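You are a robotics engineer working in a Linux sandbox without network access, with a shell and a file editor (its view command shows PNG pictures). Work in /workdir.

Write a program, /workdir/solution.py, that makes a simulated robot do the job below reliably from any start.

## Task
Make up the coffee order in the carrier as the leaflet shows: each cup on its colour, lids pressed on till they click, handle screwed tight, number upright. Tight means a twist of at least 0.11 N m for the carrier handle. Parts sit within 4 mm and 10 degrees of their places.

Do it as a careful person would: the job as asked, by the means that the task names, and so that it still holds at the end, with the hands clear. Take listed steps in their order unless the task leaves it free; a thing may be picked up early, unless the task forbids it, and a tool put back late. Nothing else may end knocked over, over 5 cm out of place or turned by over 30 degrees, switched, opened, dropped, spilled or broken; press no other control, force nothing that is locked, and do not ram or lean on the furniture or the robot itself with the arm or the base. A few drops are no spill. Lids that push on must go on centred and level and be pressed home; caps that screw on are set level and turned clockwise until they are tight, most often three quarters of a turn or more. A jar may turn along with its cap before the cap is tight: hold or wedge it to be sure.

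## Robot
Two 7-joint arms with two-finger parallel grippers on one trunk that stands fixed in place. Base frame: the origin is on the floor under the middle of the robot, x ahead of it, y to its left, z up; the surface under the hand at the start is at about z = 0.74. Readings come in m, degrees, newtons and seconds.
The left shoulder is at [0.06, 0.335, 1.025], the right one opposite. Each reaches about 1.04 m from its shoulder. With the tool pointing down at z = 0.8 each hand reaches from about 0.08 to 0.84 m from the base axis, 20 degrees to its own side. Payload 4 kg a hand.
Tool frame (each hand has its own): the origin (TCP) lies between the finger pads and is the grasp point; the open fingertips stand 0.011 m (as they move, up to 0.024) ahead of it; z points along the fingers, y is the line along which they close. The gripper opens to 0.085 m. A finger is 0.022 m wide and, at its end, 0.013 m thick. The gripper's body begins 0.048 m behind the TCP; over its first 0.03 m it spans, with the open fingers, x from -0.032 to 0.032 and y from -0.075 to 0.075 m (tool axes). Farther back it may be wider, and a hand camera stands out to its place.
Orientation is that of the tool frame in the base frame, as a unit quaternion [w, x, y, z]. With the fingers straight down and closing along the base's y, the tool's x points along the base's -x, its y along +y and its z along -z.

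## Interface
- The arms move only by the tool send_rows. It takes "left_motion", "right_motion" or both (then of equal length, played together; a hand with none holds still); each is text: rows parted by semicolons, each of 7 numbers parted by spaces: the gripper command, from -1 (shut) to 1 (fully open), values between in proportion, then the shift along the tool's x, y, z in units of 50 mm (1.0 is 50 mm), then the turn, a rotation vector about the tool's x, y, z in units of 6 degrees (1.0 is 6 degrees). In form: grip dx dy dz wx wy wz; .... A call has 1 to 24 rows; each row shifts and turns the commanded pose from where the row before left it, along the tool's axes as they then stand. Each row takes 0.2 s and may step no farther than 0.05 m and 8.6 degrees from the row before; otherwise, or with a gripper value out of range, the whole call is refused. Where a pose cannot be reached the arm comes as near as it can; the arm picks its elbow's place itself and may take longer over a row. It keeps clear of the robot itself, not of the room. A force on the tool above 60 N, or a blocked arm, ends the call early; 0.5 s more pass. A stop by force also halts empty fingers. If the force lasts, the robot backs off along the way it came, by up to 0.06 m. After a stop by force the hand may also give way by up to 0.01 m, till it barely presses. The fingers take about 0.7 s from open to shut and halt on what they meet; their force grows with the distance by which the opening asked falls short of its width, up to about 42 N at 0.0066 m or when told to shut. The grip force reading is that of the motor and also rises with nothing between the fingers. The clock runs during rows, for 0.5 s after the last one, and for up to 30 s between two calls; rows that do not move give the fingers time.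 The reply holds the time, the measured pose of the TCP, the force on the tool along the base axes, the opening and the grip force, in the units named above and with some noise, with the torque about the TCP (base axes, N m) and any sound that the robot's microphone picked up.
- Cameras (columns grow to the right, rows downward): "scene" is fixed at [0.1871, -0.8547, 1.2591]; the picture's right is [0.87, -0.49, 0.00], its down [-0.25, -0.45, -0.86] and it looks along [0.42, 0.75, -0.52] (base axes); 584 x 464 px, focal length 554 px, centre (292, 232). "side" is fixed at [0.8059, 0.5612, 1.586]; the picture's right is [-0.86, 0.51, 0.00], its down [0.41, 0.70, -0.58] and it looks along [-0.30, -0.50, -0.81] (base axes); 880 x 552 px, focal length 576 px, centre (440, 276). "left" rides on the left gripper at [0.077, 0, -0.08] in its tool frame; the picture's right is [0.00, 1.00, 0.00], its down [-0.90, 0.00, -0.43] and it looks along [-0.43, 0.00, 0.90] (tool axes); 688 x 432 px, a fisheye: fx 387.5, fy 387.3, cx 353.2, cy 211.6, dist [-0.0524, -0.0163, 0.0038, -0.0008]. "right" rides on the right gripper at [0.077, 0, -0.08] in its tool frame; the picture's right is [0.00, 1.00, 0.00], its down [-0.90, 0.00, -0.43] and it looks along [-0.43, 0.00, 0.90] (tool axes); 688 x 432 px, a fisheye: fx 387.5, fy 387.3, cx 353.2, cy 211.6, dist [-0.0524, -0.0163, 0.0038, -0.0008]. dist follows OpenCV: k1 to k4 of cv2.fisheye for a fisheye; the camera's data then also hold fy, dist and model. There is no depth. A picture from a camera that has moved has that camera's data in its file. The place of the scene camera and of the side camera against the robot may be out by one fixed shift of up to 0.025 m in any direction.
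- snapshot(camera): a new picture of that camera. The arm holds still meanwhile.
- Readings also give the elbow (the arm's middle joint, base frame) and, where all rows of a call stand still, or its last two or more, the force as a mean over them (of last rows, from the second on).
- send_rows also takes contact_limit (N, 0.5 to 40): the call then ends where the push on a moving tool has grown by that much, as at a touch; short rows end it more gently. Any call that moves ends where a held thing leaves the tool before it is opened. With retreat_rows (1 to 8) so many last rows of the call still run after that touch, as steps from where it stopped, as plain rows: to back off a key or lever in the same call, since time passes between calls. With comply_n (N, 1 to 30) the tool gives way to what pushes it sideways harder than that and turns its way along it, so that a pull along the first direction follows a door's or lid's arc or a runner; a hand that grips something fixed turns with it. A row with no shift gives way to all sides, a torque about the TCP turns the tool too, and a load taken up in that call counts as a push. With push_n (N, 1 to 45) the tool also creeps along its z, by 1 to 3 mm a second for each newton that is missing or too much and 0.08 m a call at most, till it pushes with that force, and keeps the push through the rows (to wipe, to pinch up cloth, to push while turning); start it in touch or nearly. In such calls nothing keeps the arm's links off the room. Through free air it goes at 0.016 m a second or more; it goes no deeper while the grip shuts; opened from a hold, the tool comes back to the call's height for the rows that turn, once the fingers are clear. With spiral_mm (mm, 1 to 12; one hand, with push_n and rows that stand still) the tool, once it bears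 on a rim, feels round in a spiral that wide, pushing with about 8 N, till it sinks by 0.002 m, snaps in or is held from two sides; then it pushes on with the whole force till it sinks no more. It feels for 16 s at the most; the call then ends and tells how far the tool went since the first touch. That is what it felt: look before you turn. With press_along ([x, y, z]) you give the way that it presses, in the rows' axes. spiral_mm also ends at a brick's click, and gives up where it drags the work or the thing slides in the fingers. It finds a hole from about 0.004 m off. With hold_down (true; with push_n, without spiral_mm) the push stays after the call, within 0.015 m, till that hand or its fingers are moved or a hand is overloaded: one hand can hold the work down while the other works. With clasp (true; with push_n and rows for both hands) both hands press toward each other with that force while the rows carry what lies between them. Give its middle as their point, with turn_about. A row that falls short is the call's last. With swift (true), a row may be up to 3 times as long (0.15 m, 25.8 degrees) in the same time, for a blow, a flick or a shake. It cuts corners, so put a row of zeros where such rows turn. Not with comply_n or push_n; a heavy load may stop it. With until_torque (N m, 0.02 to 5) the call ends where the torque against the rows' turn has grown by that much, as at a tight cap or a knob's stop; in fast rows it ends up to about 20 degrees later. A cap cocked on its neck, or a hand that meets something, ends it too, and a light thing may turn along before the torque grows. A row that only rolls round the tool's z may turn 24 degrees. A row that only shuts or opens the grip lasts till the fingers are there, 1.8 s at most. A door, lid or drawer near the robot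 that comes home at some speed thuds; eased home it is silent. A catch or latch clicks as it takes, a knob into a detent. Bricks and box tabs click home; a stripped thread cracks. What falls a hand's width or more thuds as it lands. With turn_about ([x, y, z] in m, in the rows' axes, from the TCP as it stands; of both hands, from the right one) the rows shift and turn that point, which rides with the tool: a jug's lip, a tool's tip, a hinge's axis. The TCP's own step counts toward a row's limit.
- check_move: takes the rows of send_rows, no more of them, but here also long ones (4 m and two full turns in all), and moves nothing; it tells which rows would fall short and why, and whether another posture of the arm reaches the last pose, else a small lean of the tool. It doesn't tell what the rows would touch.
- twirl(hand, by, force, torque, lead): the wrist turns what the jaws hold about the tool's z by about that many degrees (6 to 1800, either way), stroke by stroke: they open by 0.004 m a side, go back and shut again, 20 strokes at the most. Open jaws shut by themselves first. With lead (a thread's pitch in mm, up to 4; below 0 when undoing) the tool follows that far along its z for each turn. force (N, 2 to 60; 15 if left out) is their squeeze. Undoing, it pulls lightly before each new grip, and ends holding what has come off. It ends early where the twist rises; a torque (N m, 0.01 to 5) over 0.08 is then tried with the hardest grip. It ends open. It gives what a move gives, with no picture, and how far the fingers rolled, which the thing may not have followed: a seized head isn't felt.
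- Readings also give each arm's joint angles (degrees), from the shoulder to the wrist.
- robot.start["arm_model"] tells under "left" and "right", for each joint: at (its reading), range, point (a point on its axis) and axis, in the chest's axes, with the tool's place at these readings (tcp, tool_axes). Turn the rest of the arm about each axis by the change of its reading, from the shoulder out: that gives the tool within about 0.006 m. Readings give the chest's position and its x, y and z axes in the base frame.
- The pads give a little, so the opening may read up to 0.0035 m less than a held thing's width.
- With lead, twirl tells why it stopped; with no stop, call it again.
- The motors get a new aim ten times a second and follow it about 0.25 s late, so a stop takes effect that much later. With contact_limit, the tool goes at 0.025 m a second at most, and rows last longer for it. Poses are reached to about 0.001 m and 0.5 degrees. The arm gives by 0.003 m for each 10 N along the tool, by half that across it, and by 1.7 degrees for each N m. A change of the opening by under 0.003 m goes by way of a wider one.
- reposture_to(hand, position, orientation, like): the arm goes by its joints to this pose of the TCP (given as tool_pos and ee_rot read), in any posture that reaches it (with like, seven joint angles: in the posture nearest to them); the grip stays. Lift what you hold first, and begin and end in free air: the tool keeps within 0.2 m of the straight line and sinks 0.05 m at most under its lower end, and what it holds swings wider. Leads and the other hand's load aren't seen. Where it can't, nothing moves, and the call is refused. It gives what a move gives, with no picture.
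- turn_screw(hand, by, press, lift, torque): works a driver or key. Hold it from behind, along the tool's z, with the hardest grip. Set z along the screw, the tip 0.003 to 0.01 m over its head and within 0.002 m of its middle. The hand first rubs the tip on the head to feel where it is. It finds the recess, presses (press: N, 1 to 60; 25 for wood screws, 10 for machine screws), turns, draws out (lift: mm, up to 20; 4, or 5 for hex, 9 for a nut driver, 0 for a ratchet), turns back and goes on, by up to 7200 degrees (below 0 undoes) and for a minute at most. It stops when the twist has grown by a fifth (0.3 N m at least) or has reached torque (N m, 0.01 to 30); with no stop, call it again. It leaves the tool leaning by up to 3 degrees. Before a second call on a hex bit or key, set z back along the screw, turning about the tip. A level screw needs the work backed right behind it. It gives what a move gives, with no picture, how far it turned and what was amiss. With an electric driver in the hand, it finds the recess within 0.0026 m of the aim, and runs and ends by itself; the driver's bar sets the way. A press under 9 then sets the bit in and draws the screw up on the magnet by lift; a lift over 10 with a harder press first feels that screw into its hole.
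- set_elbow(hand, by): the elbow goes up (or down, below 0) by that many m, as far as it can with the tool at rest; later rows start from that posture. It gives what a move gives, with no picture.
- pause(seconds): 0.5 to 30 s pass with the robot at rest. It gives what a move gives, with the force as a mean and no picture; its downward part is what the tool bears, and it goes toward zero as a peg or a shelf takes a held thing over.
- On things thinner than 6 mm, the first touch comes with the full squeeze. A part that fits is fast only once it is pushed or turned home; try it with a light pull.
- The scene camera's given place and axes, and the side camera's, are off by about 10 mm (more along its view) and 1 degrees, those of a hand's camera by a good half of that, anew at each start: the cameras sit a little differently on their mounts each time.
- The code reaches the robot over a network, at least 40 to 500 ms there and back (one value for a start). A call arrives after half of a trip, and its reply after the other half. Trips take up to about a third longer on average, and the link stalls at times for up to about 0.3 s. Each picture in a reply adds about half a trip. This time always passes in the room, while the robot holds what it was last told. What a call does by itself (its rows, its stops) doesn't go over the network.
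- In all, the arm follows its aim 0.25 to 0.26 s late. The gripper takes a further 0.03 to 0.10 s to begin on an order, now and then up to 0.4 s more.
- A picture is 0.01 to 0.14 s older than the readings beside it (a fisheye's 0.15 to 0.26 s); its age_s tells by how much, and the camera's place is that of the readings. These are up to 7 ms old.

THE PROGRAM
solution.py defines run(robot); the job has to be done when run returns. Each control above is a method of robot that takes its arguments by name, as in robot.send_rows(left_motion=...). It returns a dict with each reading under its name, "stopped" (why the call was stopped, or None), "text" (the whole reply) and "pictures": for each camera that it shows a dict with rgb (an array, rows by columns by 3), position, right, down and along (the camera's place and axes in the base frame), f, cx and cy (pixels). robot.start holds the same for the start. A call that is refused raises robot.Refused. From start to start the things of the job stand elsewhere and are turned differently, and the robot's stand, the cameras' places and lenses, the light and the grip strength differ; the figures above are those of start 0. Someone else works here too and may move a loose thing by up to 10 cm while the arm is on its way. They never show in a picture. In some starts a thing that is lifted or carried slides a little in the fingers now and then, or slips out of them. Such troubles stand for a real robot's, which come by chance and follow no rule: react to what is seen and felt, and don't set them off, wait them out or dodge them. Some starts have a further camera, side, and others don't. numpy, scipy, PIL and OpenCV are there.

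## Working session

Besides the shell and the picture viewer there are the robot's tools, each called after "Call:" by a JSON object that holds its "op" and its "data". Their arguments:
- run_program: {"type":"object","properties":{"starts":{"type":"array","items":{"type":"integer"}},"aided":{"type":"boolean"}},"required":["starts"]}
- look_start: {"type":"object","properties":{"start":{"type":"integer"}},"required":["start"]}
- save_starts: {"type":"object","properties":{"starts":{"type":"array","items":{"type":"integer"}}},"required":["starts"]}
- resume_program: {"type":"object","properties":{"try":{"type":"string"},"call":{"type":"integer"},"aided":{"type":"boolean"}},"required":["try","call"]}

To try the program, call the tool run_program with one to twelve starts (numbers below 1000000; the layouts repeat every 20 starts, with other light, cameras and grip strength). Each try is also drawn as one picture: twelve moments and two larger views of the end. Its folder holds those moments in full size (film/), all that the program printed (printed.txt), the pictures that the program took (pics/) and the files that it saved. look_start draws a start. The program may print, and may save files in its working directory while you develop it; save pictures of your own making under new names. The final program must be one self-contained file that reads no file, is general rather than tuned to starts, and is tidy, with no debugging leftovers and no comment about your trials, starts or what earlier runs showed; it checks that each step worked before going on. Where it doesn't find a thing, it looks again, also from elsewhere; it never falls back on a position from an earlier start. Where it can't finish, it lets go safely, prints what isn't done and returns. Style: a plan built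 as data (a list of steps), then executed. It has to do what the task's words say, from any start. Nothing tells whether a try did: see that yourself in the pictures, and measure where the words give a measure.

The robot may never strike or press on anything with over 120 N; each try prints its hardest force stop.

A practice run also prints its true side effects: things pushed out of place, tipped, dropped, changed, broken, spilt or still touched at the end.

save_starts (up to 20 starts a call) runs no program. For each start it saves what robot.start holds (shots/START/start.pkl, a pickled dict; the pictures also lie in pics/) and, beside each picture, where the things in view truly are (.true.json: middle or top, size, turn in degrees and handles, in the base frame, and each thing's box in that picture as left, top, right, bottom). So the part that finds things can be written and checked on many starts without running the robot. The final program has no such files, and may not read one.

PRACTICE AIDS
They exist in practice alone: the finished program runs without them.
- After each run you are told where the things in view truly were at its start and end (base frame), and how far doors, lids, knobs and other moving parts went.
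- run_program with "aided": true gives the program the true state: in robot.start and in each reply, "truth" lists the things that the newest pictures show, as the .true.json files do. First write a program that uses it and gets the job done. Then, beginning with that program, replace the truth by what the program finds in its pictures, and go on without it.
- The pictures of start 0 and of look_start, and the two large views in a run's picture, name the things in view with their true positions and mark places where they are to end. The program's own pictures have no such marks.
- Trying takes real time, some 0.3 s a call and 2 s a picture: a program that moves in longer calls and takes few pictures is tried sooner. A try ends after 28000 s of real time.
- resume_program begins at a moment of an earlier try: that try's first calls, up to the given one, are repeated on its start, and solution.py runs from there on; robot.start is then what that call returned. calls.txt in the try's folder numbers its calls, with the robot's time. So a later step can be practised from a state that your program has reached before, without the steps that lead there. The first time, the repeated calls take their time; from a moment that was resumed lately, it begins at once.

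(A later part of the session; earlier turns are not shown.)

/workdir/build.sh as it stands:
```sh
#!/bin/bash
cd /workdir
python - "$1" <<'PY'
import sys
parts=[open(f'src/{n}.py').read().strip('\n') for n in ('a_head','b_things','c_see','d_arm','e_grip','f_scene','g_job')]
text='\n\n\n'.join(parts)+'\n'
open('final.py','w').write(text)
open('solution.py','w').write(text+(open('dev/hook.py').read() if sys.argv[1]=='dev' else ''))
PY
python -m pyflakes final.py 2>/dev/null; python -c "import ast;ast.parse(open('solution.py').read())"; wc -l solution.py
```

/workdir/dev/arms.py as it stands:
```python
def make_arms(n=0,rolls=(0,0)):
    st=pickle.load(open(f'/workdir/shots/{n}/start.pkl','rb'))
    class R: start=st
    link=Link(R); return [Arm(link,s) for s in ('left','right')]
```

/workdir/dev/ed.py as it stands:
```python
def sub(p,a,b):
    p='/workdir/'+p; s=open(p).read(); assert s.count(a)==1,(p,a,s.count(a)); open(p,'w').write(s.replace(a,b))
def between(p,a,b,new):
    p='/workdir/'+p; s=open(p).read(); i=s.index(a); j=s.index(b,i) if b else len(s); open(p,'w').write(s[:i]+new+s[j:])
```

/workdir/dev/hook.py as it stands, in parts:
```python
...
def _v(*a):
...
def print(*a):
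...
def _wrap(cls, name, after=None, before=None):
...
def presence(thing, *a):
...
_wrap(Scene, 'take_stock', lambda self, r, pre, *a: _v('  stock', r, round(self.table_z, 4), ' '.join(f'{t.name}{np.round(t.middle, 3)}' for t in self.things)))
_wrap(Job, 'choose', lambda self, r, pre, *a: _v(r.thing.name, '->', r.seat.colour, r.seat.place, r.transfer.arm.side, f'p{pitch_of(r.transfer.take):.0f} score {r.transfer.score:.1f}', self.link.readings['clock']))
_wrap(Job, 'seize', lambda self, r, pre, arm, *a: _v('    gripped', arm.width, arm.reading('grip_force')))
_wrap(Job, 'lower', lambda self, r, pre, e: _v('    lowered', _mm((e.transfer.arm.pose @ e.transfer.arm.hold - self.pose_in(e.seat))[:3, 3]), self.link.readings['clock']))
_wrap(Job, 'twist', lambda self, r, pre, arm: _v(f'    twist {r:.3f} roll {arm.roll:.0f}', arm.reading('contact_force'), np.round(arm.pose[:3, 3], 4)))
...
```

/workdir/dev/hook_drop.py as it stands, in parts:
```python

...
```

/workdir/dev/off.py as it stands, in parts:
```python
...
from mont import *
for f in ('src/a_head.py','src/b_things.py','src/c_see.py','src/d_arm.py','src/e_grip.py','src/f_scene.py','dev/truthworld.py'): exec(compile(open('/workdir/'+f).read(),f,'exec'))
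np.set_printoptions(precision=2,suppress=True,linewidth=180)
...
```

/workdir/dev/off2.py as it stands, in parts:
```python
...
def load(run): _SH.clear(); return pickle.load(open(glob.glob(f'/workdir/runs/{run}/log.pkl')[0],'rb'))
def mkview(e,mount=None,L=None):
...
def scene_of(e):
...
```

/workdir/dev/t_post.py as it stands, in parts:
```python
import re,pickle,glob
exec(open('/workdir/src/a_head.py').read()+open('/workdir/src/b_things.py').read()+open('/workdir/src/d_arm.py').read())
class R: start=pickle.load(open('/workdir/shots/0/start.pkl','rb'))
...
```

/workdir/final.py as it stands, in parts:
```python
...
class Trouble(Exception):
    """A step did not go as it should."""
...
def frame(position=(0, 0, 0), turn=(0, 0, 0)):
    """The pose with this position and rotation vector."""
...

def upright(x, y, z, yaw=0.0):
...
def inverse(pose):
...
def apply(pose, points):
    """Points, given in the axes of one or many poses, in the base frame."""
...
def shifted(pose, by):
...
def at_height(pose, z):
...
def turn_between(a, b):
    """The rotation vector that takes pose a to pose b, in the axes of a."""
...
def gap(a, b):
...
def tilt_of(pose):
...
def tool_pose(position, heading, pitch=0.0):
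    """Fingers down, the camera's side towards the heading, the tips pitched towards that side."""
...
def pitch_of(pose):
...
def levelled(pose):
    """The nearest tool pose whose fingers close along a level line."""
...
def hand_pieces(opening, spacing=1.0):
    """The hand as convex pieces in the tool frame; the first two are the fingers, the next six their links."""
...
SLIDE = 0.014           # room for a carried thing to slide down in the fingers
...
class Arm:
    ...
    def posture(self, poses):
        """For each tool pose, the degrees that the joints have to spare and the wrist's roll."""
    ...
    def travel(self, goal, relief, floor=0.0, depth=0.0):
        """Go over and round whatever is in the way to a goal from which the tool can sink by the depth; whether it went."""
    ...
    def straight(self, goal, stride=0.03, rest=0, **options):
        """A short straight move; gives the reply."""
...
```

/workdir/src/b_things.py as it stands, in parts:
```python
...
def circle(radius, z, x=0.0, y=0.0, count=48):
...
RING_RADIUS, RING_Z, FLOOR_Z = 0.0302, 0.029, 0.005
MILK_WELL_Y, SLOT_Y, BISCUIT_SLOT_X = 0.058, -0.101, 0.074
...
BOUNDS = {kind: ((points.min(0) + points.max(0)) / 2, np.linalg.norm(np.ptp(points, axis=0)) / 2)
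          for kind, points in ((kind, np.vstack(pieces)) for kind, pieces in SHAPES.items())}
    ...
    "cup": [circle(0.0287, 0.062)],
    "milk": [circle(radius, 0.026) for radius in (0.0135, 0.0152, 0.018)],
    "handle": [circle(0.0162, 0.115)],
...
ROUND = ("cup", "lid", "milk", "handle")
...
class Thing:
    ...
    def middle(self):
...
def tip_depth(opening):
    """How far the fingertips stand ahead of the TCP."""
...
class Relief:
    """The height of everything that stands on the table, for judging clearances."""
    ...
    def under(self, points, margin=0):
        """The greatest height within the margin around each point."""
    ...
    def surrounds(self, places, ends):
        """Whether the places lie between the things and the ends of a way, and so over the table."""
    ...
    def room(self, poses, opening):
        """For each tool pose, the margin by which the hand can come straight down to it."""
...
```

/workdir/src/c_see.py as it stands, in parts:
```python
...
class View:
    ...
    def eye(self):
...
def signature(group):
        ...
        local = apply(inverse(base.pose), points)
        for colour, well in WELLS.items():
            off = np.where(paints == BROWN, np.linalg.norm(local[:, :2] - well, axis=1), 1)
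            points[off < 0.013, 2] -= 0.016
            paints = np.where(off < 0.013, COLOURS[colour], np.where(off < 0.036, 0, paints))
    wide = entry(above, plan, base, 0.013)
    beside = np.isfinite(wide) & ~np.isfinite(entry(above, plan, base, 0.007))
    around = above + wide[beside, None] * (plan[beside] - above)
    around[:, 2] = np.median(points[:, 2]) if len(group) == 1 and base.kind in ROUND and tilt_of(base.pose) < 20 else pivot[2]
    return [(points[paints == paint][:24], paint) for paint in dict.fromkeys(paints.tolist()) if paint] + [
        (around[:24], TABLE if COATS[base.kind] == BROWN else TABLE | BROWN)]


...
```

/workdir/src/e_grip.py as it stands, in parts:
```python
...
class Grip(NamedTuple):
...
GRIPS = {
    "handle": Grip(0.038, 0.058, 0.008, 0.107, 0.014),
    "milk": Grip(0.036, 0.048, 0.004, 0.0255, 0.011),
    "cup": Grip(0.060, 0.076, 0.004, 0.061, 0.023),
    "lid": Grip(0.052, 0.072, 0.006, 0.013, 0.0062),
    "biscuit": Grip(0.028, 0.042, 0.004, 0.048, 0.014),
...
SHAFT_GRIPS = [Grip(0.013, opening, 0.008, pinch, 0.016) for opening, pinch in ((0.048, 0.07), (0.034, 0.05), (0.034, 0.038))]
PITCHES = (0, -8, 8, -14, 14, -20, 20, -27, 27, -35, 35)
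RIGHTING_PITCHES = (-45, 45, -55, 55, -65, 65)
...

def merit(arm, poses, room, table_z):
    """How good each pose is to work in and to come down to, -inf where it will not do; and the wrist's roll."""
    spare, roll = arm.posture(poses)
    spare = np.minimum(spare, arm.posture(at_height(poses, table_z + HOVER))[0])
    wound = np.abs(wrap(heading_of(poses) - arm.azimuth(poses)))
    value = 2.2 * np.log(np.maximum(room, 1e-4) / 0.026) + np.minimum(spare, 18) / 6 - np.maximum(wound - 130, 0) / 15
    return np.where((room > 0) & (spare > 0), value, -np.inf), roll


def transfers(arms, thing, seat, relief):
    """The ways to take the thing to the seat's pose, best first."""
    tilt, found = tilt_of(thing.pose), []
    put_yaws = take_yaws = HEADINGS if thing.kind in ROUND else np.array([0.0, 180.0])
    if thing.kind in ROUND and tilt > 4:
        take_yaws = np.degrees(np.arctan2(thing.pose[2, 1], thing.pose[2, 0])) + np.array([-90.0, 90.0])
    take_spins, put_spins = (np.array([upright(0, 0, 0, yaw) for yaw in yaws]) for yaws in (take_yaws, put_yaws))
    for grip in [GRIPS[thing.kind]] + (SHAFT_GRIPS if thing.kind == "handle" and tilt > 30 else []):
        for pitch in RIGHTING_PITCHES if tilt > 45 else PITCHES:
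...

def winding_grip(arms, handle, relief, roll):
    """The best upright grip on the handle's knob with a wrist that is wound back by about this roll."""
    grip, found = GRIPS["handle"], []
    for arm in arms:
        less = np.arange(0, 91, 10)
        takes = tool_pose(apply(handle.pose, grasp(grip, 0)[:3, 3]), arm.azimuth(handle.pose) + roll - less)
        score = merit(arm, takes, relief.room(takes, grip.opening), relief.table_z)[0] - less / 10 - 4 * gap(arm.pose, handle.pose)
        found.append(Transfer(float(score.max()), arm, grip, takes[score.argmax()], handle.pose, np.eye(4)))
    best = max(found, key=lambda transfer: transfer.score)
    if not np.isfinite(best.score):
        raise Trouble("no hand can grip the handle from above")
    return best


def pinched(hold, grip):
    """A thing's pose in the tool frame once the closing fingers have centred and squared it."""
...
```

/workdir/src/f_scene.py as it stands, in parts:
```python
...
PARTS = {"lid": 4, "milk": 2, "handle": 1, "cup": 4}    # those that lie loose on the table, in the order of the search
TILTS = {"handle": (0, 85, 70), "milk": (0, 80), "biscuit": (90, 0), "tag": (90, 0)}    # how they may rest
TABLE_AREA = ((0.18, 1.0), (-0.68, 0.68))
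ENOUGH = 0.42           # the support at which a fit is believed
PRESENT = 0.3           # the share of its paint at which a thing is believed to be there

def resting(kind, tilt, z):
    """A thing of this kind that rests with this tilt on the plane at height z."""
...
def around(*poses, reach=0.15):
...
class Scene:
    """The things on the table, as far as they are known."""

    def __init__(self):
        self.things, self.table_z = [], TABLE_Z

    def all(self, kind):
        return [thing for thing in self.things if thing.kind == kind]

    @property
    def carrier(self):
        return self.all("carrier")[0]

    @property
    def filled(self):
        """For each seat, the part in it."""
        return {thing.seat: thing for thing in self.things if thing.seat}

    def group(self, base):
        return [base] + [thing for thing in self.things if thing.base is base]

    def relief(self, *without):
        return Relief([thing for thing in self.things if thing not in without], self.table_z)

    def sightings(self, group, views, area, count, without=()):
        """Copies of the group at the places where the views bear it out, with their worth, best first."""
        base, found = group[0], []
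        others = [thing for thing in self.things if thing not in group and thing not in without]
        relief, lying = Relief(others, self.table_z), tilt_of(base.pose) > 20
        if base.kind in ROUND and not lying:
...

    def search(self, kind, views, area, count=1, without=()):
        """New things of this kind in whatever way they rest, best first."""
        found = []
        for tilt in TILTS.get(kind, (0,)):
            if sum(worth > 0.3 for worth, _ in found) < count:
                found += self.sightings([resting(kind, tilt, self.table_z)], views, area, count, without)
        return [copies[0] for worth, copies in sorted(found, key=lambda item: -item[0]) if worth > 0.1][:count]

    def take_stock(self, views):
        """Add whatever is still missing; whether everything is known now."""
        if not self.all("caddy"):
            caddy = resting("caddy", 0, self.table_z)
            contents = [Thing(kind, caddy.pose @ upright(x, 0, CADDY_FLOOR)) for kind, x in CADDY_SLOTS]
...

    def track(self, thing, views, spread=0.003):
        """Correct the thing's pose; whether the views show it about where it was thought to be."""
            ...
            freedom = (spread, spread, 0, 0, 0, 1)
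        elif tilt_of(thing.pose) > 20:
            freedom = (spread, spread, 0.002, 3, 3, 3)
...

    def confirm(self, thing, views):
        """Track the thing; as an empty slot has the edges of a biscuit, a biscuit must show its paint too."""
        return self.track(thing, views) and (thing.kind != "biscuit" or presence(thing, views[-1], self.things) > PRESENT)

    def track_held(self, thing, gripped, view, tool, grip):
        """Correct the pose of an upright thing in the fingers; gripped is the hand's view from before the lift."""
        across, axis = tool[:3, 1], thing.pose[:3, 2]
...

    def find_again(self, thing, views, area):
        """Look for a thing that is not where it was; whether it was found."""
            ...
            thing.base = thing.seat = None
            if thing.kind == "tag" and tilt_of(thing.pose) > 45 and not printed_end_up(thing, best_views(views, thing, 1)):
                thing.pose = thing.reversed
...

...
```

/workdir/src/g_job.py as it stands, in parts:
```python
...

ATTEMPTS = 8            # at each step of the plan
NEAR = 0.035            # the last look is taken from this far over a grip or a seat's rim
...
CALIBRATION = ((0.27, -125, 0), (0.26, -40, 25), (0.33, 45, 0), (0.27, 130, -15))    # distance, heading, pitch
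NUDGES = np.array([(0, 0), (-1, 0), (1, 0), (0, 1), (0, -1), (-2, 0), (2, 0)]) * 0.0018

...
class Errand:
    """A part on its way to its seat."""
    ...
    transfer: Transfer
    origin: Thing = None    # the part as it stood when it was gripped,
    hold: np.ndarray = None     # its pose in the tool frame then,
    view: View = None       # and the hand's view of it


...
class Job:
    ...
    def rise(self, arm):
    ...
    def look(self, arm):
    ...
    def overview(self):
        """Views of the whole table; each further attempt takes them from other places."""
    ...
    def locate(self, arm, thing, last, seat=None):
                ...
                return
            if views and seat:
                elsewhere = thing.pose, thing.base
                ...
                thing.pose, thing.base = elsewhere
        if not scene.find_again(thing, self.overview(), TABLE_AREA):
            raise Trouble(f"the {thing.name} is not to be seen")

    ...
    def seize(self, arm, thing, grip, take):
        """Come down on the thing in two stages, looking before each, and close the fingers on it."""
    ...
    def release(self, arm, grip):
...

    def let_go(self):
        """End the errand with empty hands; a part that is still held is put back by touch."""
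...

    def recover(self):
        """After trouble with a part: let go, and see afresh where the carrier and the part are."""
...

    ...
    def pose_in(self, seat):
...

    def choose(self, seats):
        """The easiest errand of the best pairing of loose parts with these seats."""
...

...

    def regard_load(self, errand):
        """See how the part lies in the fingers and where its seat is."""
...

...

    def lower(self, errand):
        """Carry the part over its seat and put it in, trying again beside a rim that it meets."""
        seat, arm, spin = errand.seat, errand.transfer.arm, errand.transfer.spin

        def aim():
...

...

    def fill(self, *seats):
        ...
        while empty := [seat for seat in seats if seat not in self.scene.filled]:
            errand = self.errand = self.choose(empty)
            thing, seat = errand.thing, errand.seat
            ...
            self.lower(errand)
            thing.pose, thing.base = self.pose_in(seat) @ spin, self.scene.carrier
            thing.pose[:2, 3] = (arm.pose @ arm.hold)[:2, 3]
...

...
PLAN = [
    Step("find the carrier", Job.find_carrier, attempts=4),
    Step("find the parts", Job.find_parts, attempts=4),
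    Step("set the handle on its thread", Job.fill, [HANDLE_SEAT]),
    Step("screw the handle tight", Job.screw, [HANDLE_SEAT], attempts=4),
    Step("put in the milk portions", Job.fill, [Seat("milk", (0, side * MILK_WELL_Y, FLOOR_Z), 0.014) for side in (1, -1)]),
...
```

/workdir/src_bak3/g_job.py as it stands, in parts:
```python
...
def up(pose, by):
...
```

```bash
cd /workdir && cp -r src src_bak5 && python - <<'E'
import sys; sys.path.insert(0,'dev')
from ed import *
sub('src/b_things.py','''    @property
    def reversed(self):''','''    @property
    def lying(self):
        return 20 < tilt_of(self.pose) < 160

    @property
    def reversed(self):''')
sub('src/b_things.py','"milk": [circle(radius, 0.026) for radius in (0.0135, 0.0152, 0.018)],','"milk": [circle(0.0135, 0)] + [circle(radius, 0.026) for radius in (0.0135, 0.0152, 0.018)],')
sub('src/c_see.py','base.kind in ROUND and tilt_of(base.pose) < 20 else','base.kind in ROUND and not base.lying else')
sub('src/f_scene.py','"milk": (0, 80),','"milk": (0, 80, 180),')
sub('src/f_scene.py','relief, lying = Relief(others, self.table_z), tilt_of(base.pose) > 20','relief, lying = Relief(others, self.table_z), base.lying')
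sub('src/f_scene.py','        elif tilt_of(thing.pose) > 20:','        elif thing.lying:')
sub('src/f_scene.py','thing.kind == "tag" and tilt_of(thing.pose) > 45 and','thing.kind == "tag" and thing.lying and')
sub('src/f_scene.py','PRESENT = 0.3 ','PRESENT = 0.4 ')
between('src/f_scene.py','    def search(self','    def take_stock','''    def search(self, kind, views, area, count=1, without=()):
        """New things of this kind in whatever way they rest, best first."""
        found, kept = [], []
        for tilt in TILTS.get(kind, (0,)):
            if sum(worth > 0.55 for worth, _ in found) < count:
                found += self.sightings([resting(kind, tilt, self.table_z)], views, area, count, without)
        for worth, (thing,) in sorted(found, key=lambda item: -item[0]):
            if worth > 0.1 and all(np.linalg.norm(thing.middle - other.middle) > 0.03 for other in kept):
                kept.append(thing)
        return kept[:count]

''')
between('src/f_scene.py','    def confirm(self','    def track_held(self','''    def confirm(self, thing, views):
        """Track the thing; as an empty seat has edges like those of its part, these parts must show their paint too."""
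        return self.track(thing, views) and (
            thing.kind not in ("milk", "lid", "biscuit") or presence(thing, views[-1], self.things) > PRESENT)

''')
sub('src/f_scene.py','''    def sightings(self''','''    def clear_spots(self, thing):
        """Places among the other things with room for this one and a hand, the nearest first."""
        relief = self.relief(thing)
        spots = np.stack(np.meshgrid(*(np.arange(*span, 0.04) for span in around(thing.pose, reach=0.3))), -1).reshape(-1, 2)
        spots = spots[relief.under(spots, BOUNDS[thing.kind][1] + 0.025) == 0]
        spots = [spot for spot in spots if relief.surrounds(spot[None], thing.pose[None, :2, 3])]
        return sorted(spots, key=lambda spot: np.linalg.norm(spot - thing.middle[:2]))

    def sightings(self''')

between('src/e_grip.py','PITCHES = (0, -8','def merit(','''MILK_FOOT_GRIP = Grip(0.0325, 0.048, 0.004, 0.009, 0.011)
PITCHES = (0, -4, 4, -8, 8, -14, 14, -20, 20, -27, 27, -35, 35)     # of the fingers to the thing's axis
TURNING_PITCHES = (-45, 45, -55, 55, -65, 65, -90, 90, -110, 110, -130, 130)
HEADINGS = np.arange(0, 360, 10.0)


class Transfer(NamedTuple):
    """How one hand takes a thing from where it is to another place."""
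    score: float
    arm: Arm
    grip: Grip
    take: np.ndarray    # the tool's pose as it grips
    stance: np.ndarray  # the thing's pose then
    rest: np.ndarray    # and when it has arrived


def grips_for(thing):
    if thing.kind == "milk" and tilt_of(thing.pose) > 135:
        return [MILK_FOOT_GRIP]
    return [GRIPS[thing.kind]] + (SHAFT_GRIPS if thing.kind == "handle" and thing.lying else [])


def spins(kind):
    """The turns round its axis that leave a thing of this kind the same shape."""
    return np.array([upright(0, 0, 0, yaw) for yaw in (HEADINGS if kind in ROUND else (0, 180))])


def grasp(grip, pitch):
    """The tool's pose in the axes of the thing that it grips."""
    pose = tool_pose((0, 0, grip.pinch), 90, pitch)
    past = (grip.overlap - 0.011 * abs(np.sin(np.radians(pitch)))) / np.cos(np.radians(min(abs(pitch), 65)))
    return shifted(pose, pose[:3, 2] * (np.clip(past, 0.002, 0.009 if abs(pitch) > 35 else 1) - tip_depth(grip.width)))


''')
between('src/e_grip.py','def transfers(','def winding_grip','''def transfers(arms, thing, rests, relief):
    """The ways to take the thing to any of these poses, best first."""
    tilt, turns, found = tilt_of(thing.pose), spins(thing.kind), []
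    if thing.kind in ROUND and 4 < tilt < 176:
        lean = np.degrees(np.arctan2(thing.pose[2, 1], thing.pose[2, 0]))
        turns = np.array([upright(0, 0, 0, lean + side) for side in (-90, 90)])
    for grip, pitch in product(grips_for(thing), TURNING_PITCHES if tilt > 45 else PITCHES):
        takes, puts = thing.pose @ turns @ grasp(grip, pitch), rests @ grasp(grip, pitch)
        can_take, can_put = ((np.abs(poses[:, 2, 1]) < 0.25) & (np.abs(pitch_of(poses)) < 60) for poses in (takes, puts))
        if not (can_take.any() and can_put.any()):
            continue
        takes = levelled(takes)
        if tilt > 45:
            corner = takes[:, 2, 3] + tip_depth(grip.width) * takes[:, 2, 2] - 0.011 * np.abs(takes[:, 2, 0])
            takes[:, :3, 3] += takes[:, :3, 2] * (np.maximum(relief.table_z + 0.0012 - corner, 0) / takes[:, 2, 2])[:, None]
        take_room = np.where(can_take, relief.room(takes, grip.opening), -1)
        put_room = np.where(can_put, relief.room(puts, GRIPS[thing.kind].opening), -1)
        for arm in arms:
            take_merit, take_roll = merit(arm, takes, take_room, relief.table_z)
            put_merit, put_roll = merit(arm, puts, put_room, relief.table_z)
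            score = (take_merit[:, None] + put_merit - (np.abs(pitch_of(takes))[:, None] + np.abs(pitch_of(puts))) / 18
                     - np.abs(take_roll[:, None] - put_roll) / 150 - np.abs(take_roll - arm.roll)[:, None] / 250
                     + 3 * arm.outward * thing.pose[1, 3])
            if thing.kind not in ROUND and thing.base:
                score -= 8 * (1 - np.eye(*score.shape))     # the side that faced the customer is to face outward
            i, j = np.unravel_index(score.argmax(), score.shape)
            if np.isfinite(score[i, j]):
                found.append(Transfer(float(score[i, j]), arm, grip, takes[i], thing.pose, rests[j] @ inverse(turns[i])))
    return sorted(found, key=lambda transfer: -transfer.score)


''')
sub('src/e_grip.py','takes[score.argmax()], handle.pose, np.eye(4))','takes[score.argmax()], handle.pose, handle.pose)')

sub('src/g_job.py','''    origin: Thing = None    # the part as it stood when it was gripped,
    hold: np.ndarray = None     # its pose in the tool frame then,
    view: View = None       # and the hand's view of it
''','''    refuge: Thing = None        # the part as it is to be put down if it doesn't go to the seat
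    hold: np.ndarray = None     # its pose in the tool frame when it was gripped
    view: View = None           # the hand's view of it then
''')
between('src/g_job.py','    def let_go(self):','    def recover(self):','''    def pick_up(self, errand):
        thing, (_, arm, grip, take, stance, _) = errand.thing, errand.transfer
        self.errand, thing.pose = errand, stance
        self.seize(arm, thing, grip, take)
        errand.refuge, errand.view = replace(thing), self.look(arm)
        arm.hold = errand.hold = pinched(inverse(arm.pose) @ thing.pose, grip)
        arm.load, thing.base = thing, None

    def let_go(self):
        """End the errand with empty hands; a part that is still held is put down by touch."""
        arm, grip, refuge = self.errand.transfer.arm, self.errand.transfer.grip, self.errand.refuge
        if arm.load:
            if arm.holding:
                goal = levelled(refuge.pose @ inverse(arm.hold))
                arm.travel(up(goal, NEAR), self.scene.relief(arm.load), arm.pose[2, 3] + SLIDE, NEAR)
                arm.straight(at_height(arm.pose, goal[2, 3] - 0.008), 0.01, contact_limit=3)
            arm.load.pose, arm.load.base = refuge.pose, refuge.base
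        self.release(arm, grip)
        self.rise(arm)

''')
between('src/g_job.py','    def choose(self, seats):','    def regard_load','''    def loose(self, kind):
        return [thing for thing in self.scene.all(kind) if not thing.seat]

    def ways(self, thing, rests, relief):
        """The transfers of the thing to any of these poses; a lying biscuit may be taken by either end."""
        stances = [thing.pose] + [thing.reversed] * (thing.kind == "biscuit" and thing.lying)
        return [way for stance in stances for way in transfers(self.arms, replace(thing, pose=stance), rests, relief)]

    def ways_in(self, thing, seat, relief):
        return self.ways(thing, self.pose_in(seat) @ spins(thing.kind), relief) if thing.colour in ("", seat.colour) else []

    def choose(self, seats):
        """The easiest errand of the best pairing of loose parts with these seats; None if no hand can do any."""
        def worth(errand):
            if errand is None:
                return -100.0
            return errand.transfer.score - 2 * sum(
                failed.thing is errand.thing and np.linalg.norm(turn_between(failed.transfer.take, errand.transfer.take)) < 5
                for failed in self.failures)

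        parts, best = self.loose(seats[0].kind), {}
        for thing in parts:
            relief = self.scene.relief(thing)
            for seat in seats:
                errands = (Errand(thing, seat, way) for way in self.ways_in(thing, seat, relief))
                best[thing, seat] = max(errands, key=worth, default=None)
        pairings = ([best[pair] for pair in zip(parts, order)] for order in permutations(seats))
        return max(max(pairings, key=lambda errands: sum(map(worth, errands))), key=worth)

    def detour(self, thing, seats):
        """An errand to a clear spot from which the part can go to a seat, or on which it lies ready to be stood up."""
        relief, spots = self.scene.relief(thing), self.scene.clear_spots(thing)[:40]
        for tilt, spot in product(sorted(TILTS.get(thing.kind, (0,)))[:2], spots):
            rest = resting(thing.kind, tilt, self.scene.table_z + 0.002)
            rests = np.array([upright(*spot, 0, yaw) @ shifted(rest.pose, rest.middle * (-1, -1, 0)) for yaw in DETOUR_YAWS])
            way = max(self.ways(thing, rests, relief), key=lambda way: way.score, default=None)
            if way and (tilt or any(self.ways_in(replace(thing, pose=way.rest), seat, relief) for seat in seats)):
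                return Errand(thing, None, way)
        raise Trouble(f"no hand can bring the {thing.name} to its place")

    def set_aside(self, seats):
        """Put a part that can't go straight to its seat down elsewhere, to be gripped afresh."""
        parts = self.loose(seats[0].kind)
        errand = self.detour(parts[self.attempt % len(parts)], seats)
        self.pick_up(errand)
        errand.refuge = replace(errand.thing, pose=errand.transfer.rest)
        self.recover()
        raise Trouble(f"the {errand.thing.name} had to be set aside first")

''')
sub('src/g_job.py','''    def lower(self, errand):
        """Carry the part over its seat and put it in, trying again beside a rim that it meets."""
        seat, arm, spin = errand.seat, errand.transfer.arm, errand.transfer.spin
''','''    def lower(self, errand, spin):
        """Carry the part over its seat and put it in with this spin, trying again beside a rim that it meets."""
        seat, arm = errand.seat, errand.transfer.arm
''')
between('src/g_job.py','''            errand = self.errand = self.choose(empty)''','''            thing.pose, thing.base = self.pose_in(seat) @ spin''','''            errand = self.choose(empty) or self.set_aside(empty)
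            thing, seat, arm = errand.thing, errand.seat, errand.transfer.arm
            spin = inverse(self.pose_in(seat)) @ errand.transfer.rest
            self.pick_up(errand)
            self.lower(errand, spin)
''')
sub('src/g_job.py','NUDGES = ','DETOUR_YAWS = (-30, 0, 30, 150, 180, 210)    # with these a hand leans to the side as it turns a part over\nNUDGES = ')
between('src/g_job.py','            if views and seat:','        if not scene.find_again(thing, self.overview()','''        if views and seat and gap(self.pose_in(seat), last) < 0.15:
            elsewhere = thing.pose, thing.base
            thing.pose, thing.base = self.pose_in(seat), scene.carrier
            if any(scene.confirm(thing, [view]) for view in views):
                return
            thing.pose, thing.base = elsewhere
''')
sub('src/g_job.py','ATTEMPTS = 8 ','ATTEMPTS = 10')
sub('dev/hook.py',"lambda self, r, pre, *a: _v(r.thing.name, '->', r.seat.colour,","lambda self, r, pre, *a: r and _v(r.thing.name, '->', r.seat.colour,")
sub('dev/hook.py',"_wrap(Job, 'lower', lambda self, r, pre, e:","_wrap(Job, 'detour', lambda self, r, pre, *a: _v('DETOUR', r.thing.name, np.round(r.transfer.rest[:3, 3], 3), f'tilt {tilt_of(r.thing.pose):.0f}>{tilt_of(r.transfer.rest):.0f}', r.transfer.arm.side, f'p{pitch_of(r.transfer.take):.0f} score {r.transfer.score:.1f}'))\n_wrap(Job, 'lower', lambda self, r, pre, e, s:")
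E
./build.sh dev; cat > dev/t28.py <<'E'
exec(open('/workdir/dev/off2.py').read()); exec(open('/workdir/dev/arms.py').read())
def job_of(S,n):
    J=Job.__new__(Job); J.arms=make_arms(n); J.scene=S; J.failures=[]; J.attempt=0; return J
def plan(J,th,seats):
    for k in range(4):
        t0=time.time(); w=[x for s in seats for x in J.ways_in(th,s,J.scene.relief(th))]
        if w: b=max(w,key=lambda x:x.score); print('   direct',b.arm.side,round(b.score,1),round(float(pitch_of(b.take)))); return
        try: e=J.detour(th,seats)
        except Trouble as t: print('   ',t,round(time.time()-t0)); return
        b=e.transfer; print('   detour',b.arm.side,round(b.score,1),round(float(pitch_of(b.take))),b.rest[:3,3],round(tilt_of(b.rest)),round(time.time()-t0),'s'); th.pose=b.rest
if __name__=='__main__':
    L=load('025_start121'); S=scene_of(L[-1]); th=[t for t in S.all('milk') if t.pose[1,3]>0.08][0]; plan(job_of(S,1),th,[PLAN[4].seats[0]])
    L=load('025_start126')
    for n in (41,42,43,45,46):
        e=L[n]; v=mkview(e,L=L); S=scene_of(L[41]); th=S.things[e['errand']]; SUP.clear()
        ok=S.find_again(th,[v],around(frame((0.43,0.08,0)))); print(n,ok,th.middle,tilt_of(th.pose),SUP)
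        if n==42: keep=S,th
        m=Thing('milk',S.carrier.pose@upright(0,-MILK_WELL_Y,FLOOR_Z)); print('   empty well',S.track(m,[v]),presence(m,v,S.things))
    plan(job_of(keep[0],6),keep[1],[PLAN[4].seats[0]])
    for run,n,step in (('024_start110',31,7),('024_start110',42,8),('024_start114',22,7),('024_start114',33,7),('024_start114',64,8)):
        L=load(run); e=L[n]; v=mkview(e,L=L); S=scene_of(L[min(n+1,len(L)-1)] if n in(31,42) else e); th=S.things[e['errand']]
        ok=n in(31,42) or S.find_again(th,[v],around(th.pose,reach=0.25)); print(run,n,ok,th.name,th.middle,round(tilt_of(th.pose))); plan(job_of(S,int(run[-3:])%20),th,PLAN[step].seats[-1:])
E
python dev/t28.py
```

```text
1749 solution.py
   detour left 5.3 4 [0.668 0.127 0.743] 0 6 s
   direct right -4.2 14
41 False [0.368 0.132 0.753] 0.0 [0.0, 0.39, 0.11, 0.07, 0.0, 0.0, 0.0, 0.0, 0.0]
   empty well True 1.0
42 True [0.43  0.084 0.753] 180.0 [0.41, 0.36, 0.19, 0.03, 0.14, 0.71, 0.0, 0.0, 0.13]
   empty well True 1.0
43 False [0.368 0.132 0.753] 0.0 [0.0, 0.0, 0.0, 0.3, 0.0, 0.1, 0.26, 0.05, 0.08, 0.24, 0.0, 0.0, 0.1, 0.32, 0.08, 0.23]
   empty well True 1.0
45 False [0.368 0.132 0.753] 0.0 [0.0, 0.46, 0.0, 0.39, 0.0, 0.0, 0.06]
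   empty well True 1.0
46 False [0.368 0.132 0.753] 0.0 [0.0, 0.04, 0.0, 0.0, 0.0]
   empty well False 1.0
    no hand can bring the milk to its place 1
024_start110 31 True biscuit [ 0.57  -0.38   0.744] 88
    no hand can bring the biscuit to its place 3
024_start110 42 True tag [ 0.557 -0.279  0.74 ] 90
   direct right -9.7 45
024_start114 22 True biscuit [ 0.54  -0.332  0.745] 89
   direct left -7.2 46
024_start114 33 True biscuit [ 0.504 -0.191  0.746] 89
   detour right -2.8 34 [ 0.423 -0.349  0.742] 0 1 s
   direct right 6.0 4
024_start114 64 True tag [ 0.625 -0.162  0.74 ] 91
    no hand can bring the tag to its place 1
```

```bash
cd /workdir && cat > dev/t29.py <<'E'
exec(open('/workdir/dev/t28.py').read().split("if __name__")[0])
L=load('025_start126'); v=mkview(L[42],L=L); S=scene_of(L[41]); th=S.things[L[42]['errand']]; S.find_again(th,[v],around(frame((0.43,0.08,0))))
for n in (42,43,44):
    v=mkview(L[n],L=L); m=Thing('milk',S.carrier.pose@upright(0,MILK_WELL_Y,FLOOR_Z)); print('   empty well',S.track(m,[v]),presence(m,v,S.things))
J=job_of(S,6); relief=S.relief(th); spots=S.clear_spots(th); print(len(spots),spots[:3])
g=MILK_FOOT_GRIP; rest=resting('milk',80,S.table_z+0.002); rests=np.array([upright(*spots[0],0,y)@shifted(rest.pose,rest.middle*(-1,-1,0)) for y in DETOUR_YAWS])
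for p in (-130,130):
    t=th.pose@spins('milk')@grasp(g,p); u=rests@grasp(g,p)
    low=lambda P:(apply(P,np.vstack(hand_pieces(g.opening)))[...,2].min(1)-S.table_z)[:2]
    print(p,pitch_of(t)[0],low(t),(relief.room(levelled(t),g.opening)>0).sum(),'put',pitch_of(u)[0],low(u),relief.room(u,g.opening),[a.posture(u)[0].round() for a in J.arms])
E
python dev/t29.py
```

```text
   empty well True 0.0
   empty well True 0.0
   empty well True 0.0
14 [array([0.41 , 0.064]), array([0.37 , 0.064]), array([0.37 , 0.104])]
-130 49.999999999999986 [0.006 0.006] 30 put -50.00000000000001 [0.005 0.005] [-1. -1. -1. -1. -1. -1.] [array([ 41.,  16., -30.,  43.,  19.,   3.]), array([-152.,  -36.,   21.,  -47.,    4.,   47.])]
130 -50.00000000000001 [0.005 0.005] 0 put -150.0 [-0.334 -0.334] [-1. -1. -1. -1. -1. -1.] [array([ -34.,  -26.,  -31.,  -30., -160., -248.]), array([-479., -403., -258.,  -30.,  -24.,  -42.])]
```

```bash
cd /workdir && python - <<'E'
import sys; sys.path.insert(0,'dev')
from ed import *
sub('src/e_grip.py','TURNING_PITCHES = (-45,','TURNING_PITCHES = (-35, 35, -45,')
sub('src/e_grip.py','0.009 if abs(pitch) > 35 else 1','0.009 if abs(pitch) > 35 else 1')
sub('src/f_scene.py','around(thing.pose, reach=0.3)','around(thing.pose, reach=0.48)')
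between('src/f_scene.py','    def confirm(self','    def track_held(self','''    def confirm(self, thing, views):
        """Whether a thing still stands as it did. An empty seat has edges like its part's, so some must show their paint."""
        return not thing.lying and self.track(thing, views) and (
            thing.kind not in ("milk", "lid", "biscuit") or presence(thing, views[-1], self.things) > PRESENT)

''')
sub('src/g_job.py','''        for tilt, spot in product(sorted(TILTS.get(thing.kind, (0,)))[:2], spots):''','''        other_tilts = [] if tilt_of(thing.pose) < 45 else [round(tilt_of(thing.pose))] if thing.lying else [TOPPLING]
        for tilt, spot in product([0] + other_tilts, spots):''')
sub('src/g_job.py','self.scene.clear_spots(thing)[:40]','self.scene.clear_spots(thing)[:60]')
sub('src/g_job.py','NUDGES = ','TOPPLING = 100          # a tilt from which a part that stood on its head settles on its side\nNUDGES = ')
sub('dev/t28.py',"th.pose=b.rest","th.pose=b.rest\n        if th.kind=='milk' and tilt_of(th.pose)>95: y=np.degrees(np.arctan2(th.pose[1,2],th.pose[0,2]))+90; th.pose=upright(*th.pose[:2,3],0,y)@resting('milk',80,J.scene.table_z).pose")
sub('dev/t28.py',"(41,42,43,45,46)","(42,)")
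E
./build.sh dev; python dev/t28.py
```

```text
1751 solution.py
   detour left 5.2 -8 [0.648 0.147 0.743] 0 10 s
   direct right -4.2 14
42 True [0.43  0.084 0.753] 180.0 [0.41, 0.36, 0.19, 0.03, 0.14, 0.71, 0.0, 0.0, 0.13]
   empty well True 1.0
   detour right -0.5 50 [0.396 0.073 0.764] 100 1 s
   detour right -0.5 -25 [0.396 0.073 0.742] 0 1 s
   direct left 1.1 -4
024_start110 31 True biscuit [ 0.57  -0.38   0.744] 88
    no hand can bring the biscuit to its place 3
024_start110 42 True tag [ 0.557 -0.279  0.74 ] 90
   direct right -6.2 55
024_start114 22 True biscuit [ 0.54  -0.332  0.745] 89
   direct left -7.2 46
024_start114 33 True biscuit [ 0.504 -0.191  0.746] 89
   detour right -4.1 34 [ 0.523 -0.249  0.742] 0 1 s
   direct right 5.7 0
024_start114 64 True tag [ 0.625 -0.162  0.74 ] 91
    no hand can bring the tag to its place 1
```

```bash
cd /workdir; ls; wc -l src/*.py solution.py; cat build.sh; cat dev/drop.sh
```

```text
build.sh
dev
final.py
pics
runs
shots
solution.py
src
src_bak3
src_bak4
src_bak5
start0
v
   113 src/a_head.py
   177 src/b_things.py
   388 src/c_see.py
   247 src/d_arm.py
   115 src/e_grip.py
   170 src/f_scene.py
   478 src/g_job.py
  1751 solution.py
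  3439 total
#!/bin/bash
cd /workdir
python - "$1" <<'PY'
import sys
parts=[open(f'src/{n}.py').read().strip('\n') for n in ('a_head','b_things','c_see','d_arm','e_grip','f_scene','g_job')]
text='\n\n\n'.join(parts)+'\n'
open('final.py','w').write(text)
open('solution.py','w').write(text+(open('dev/hook.py').read() if sys.argv[1]=='dev' else ''))
PY
python -m pyflakes final.py 2>/dev/null; python -c "import ast;ast.parse(open('solution.py').read())"; wc -l solution.py
#!/bin/bash
# usage: drop.sh "dict of drops" "plan indices"
cd /workdir; ./build.sh dev >/dev/null
echo "_DROP = $1" >> solution.py; echo "PLAN = [PLAN[i] for i in $2]" >> solution.py; cat dev/hook_drop.py >> solution.py
```

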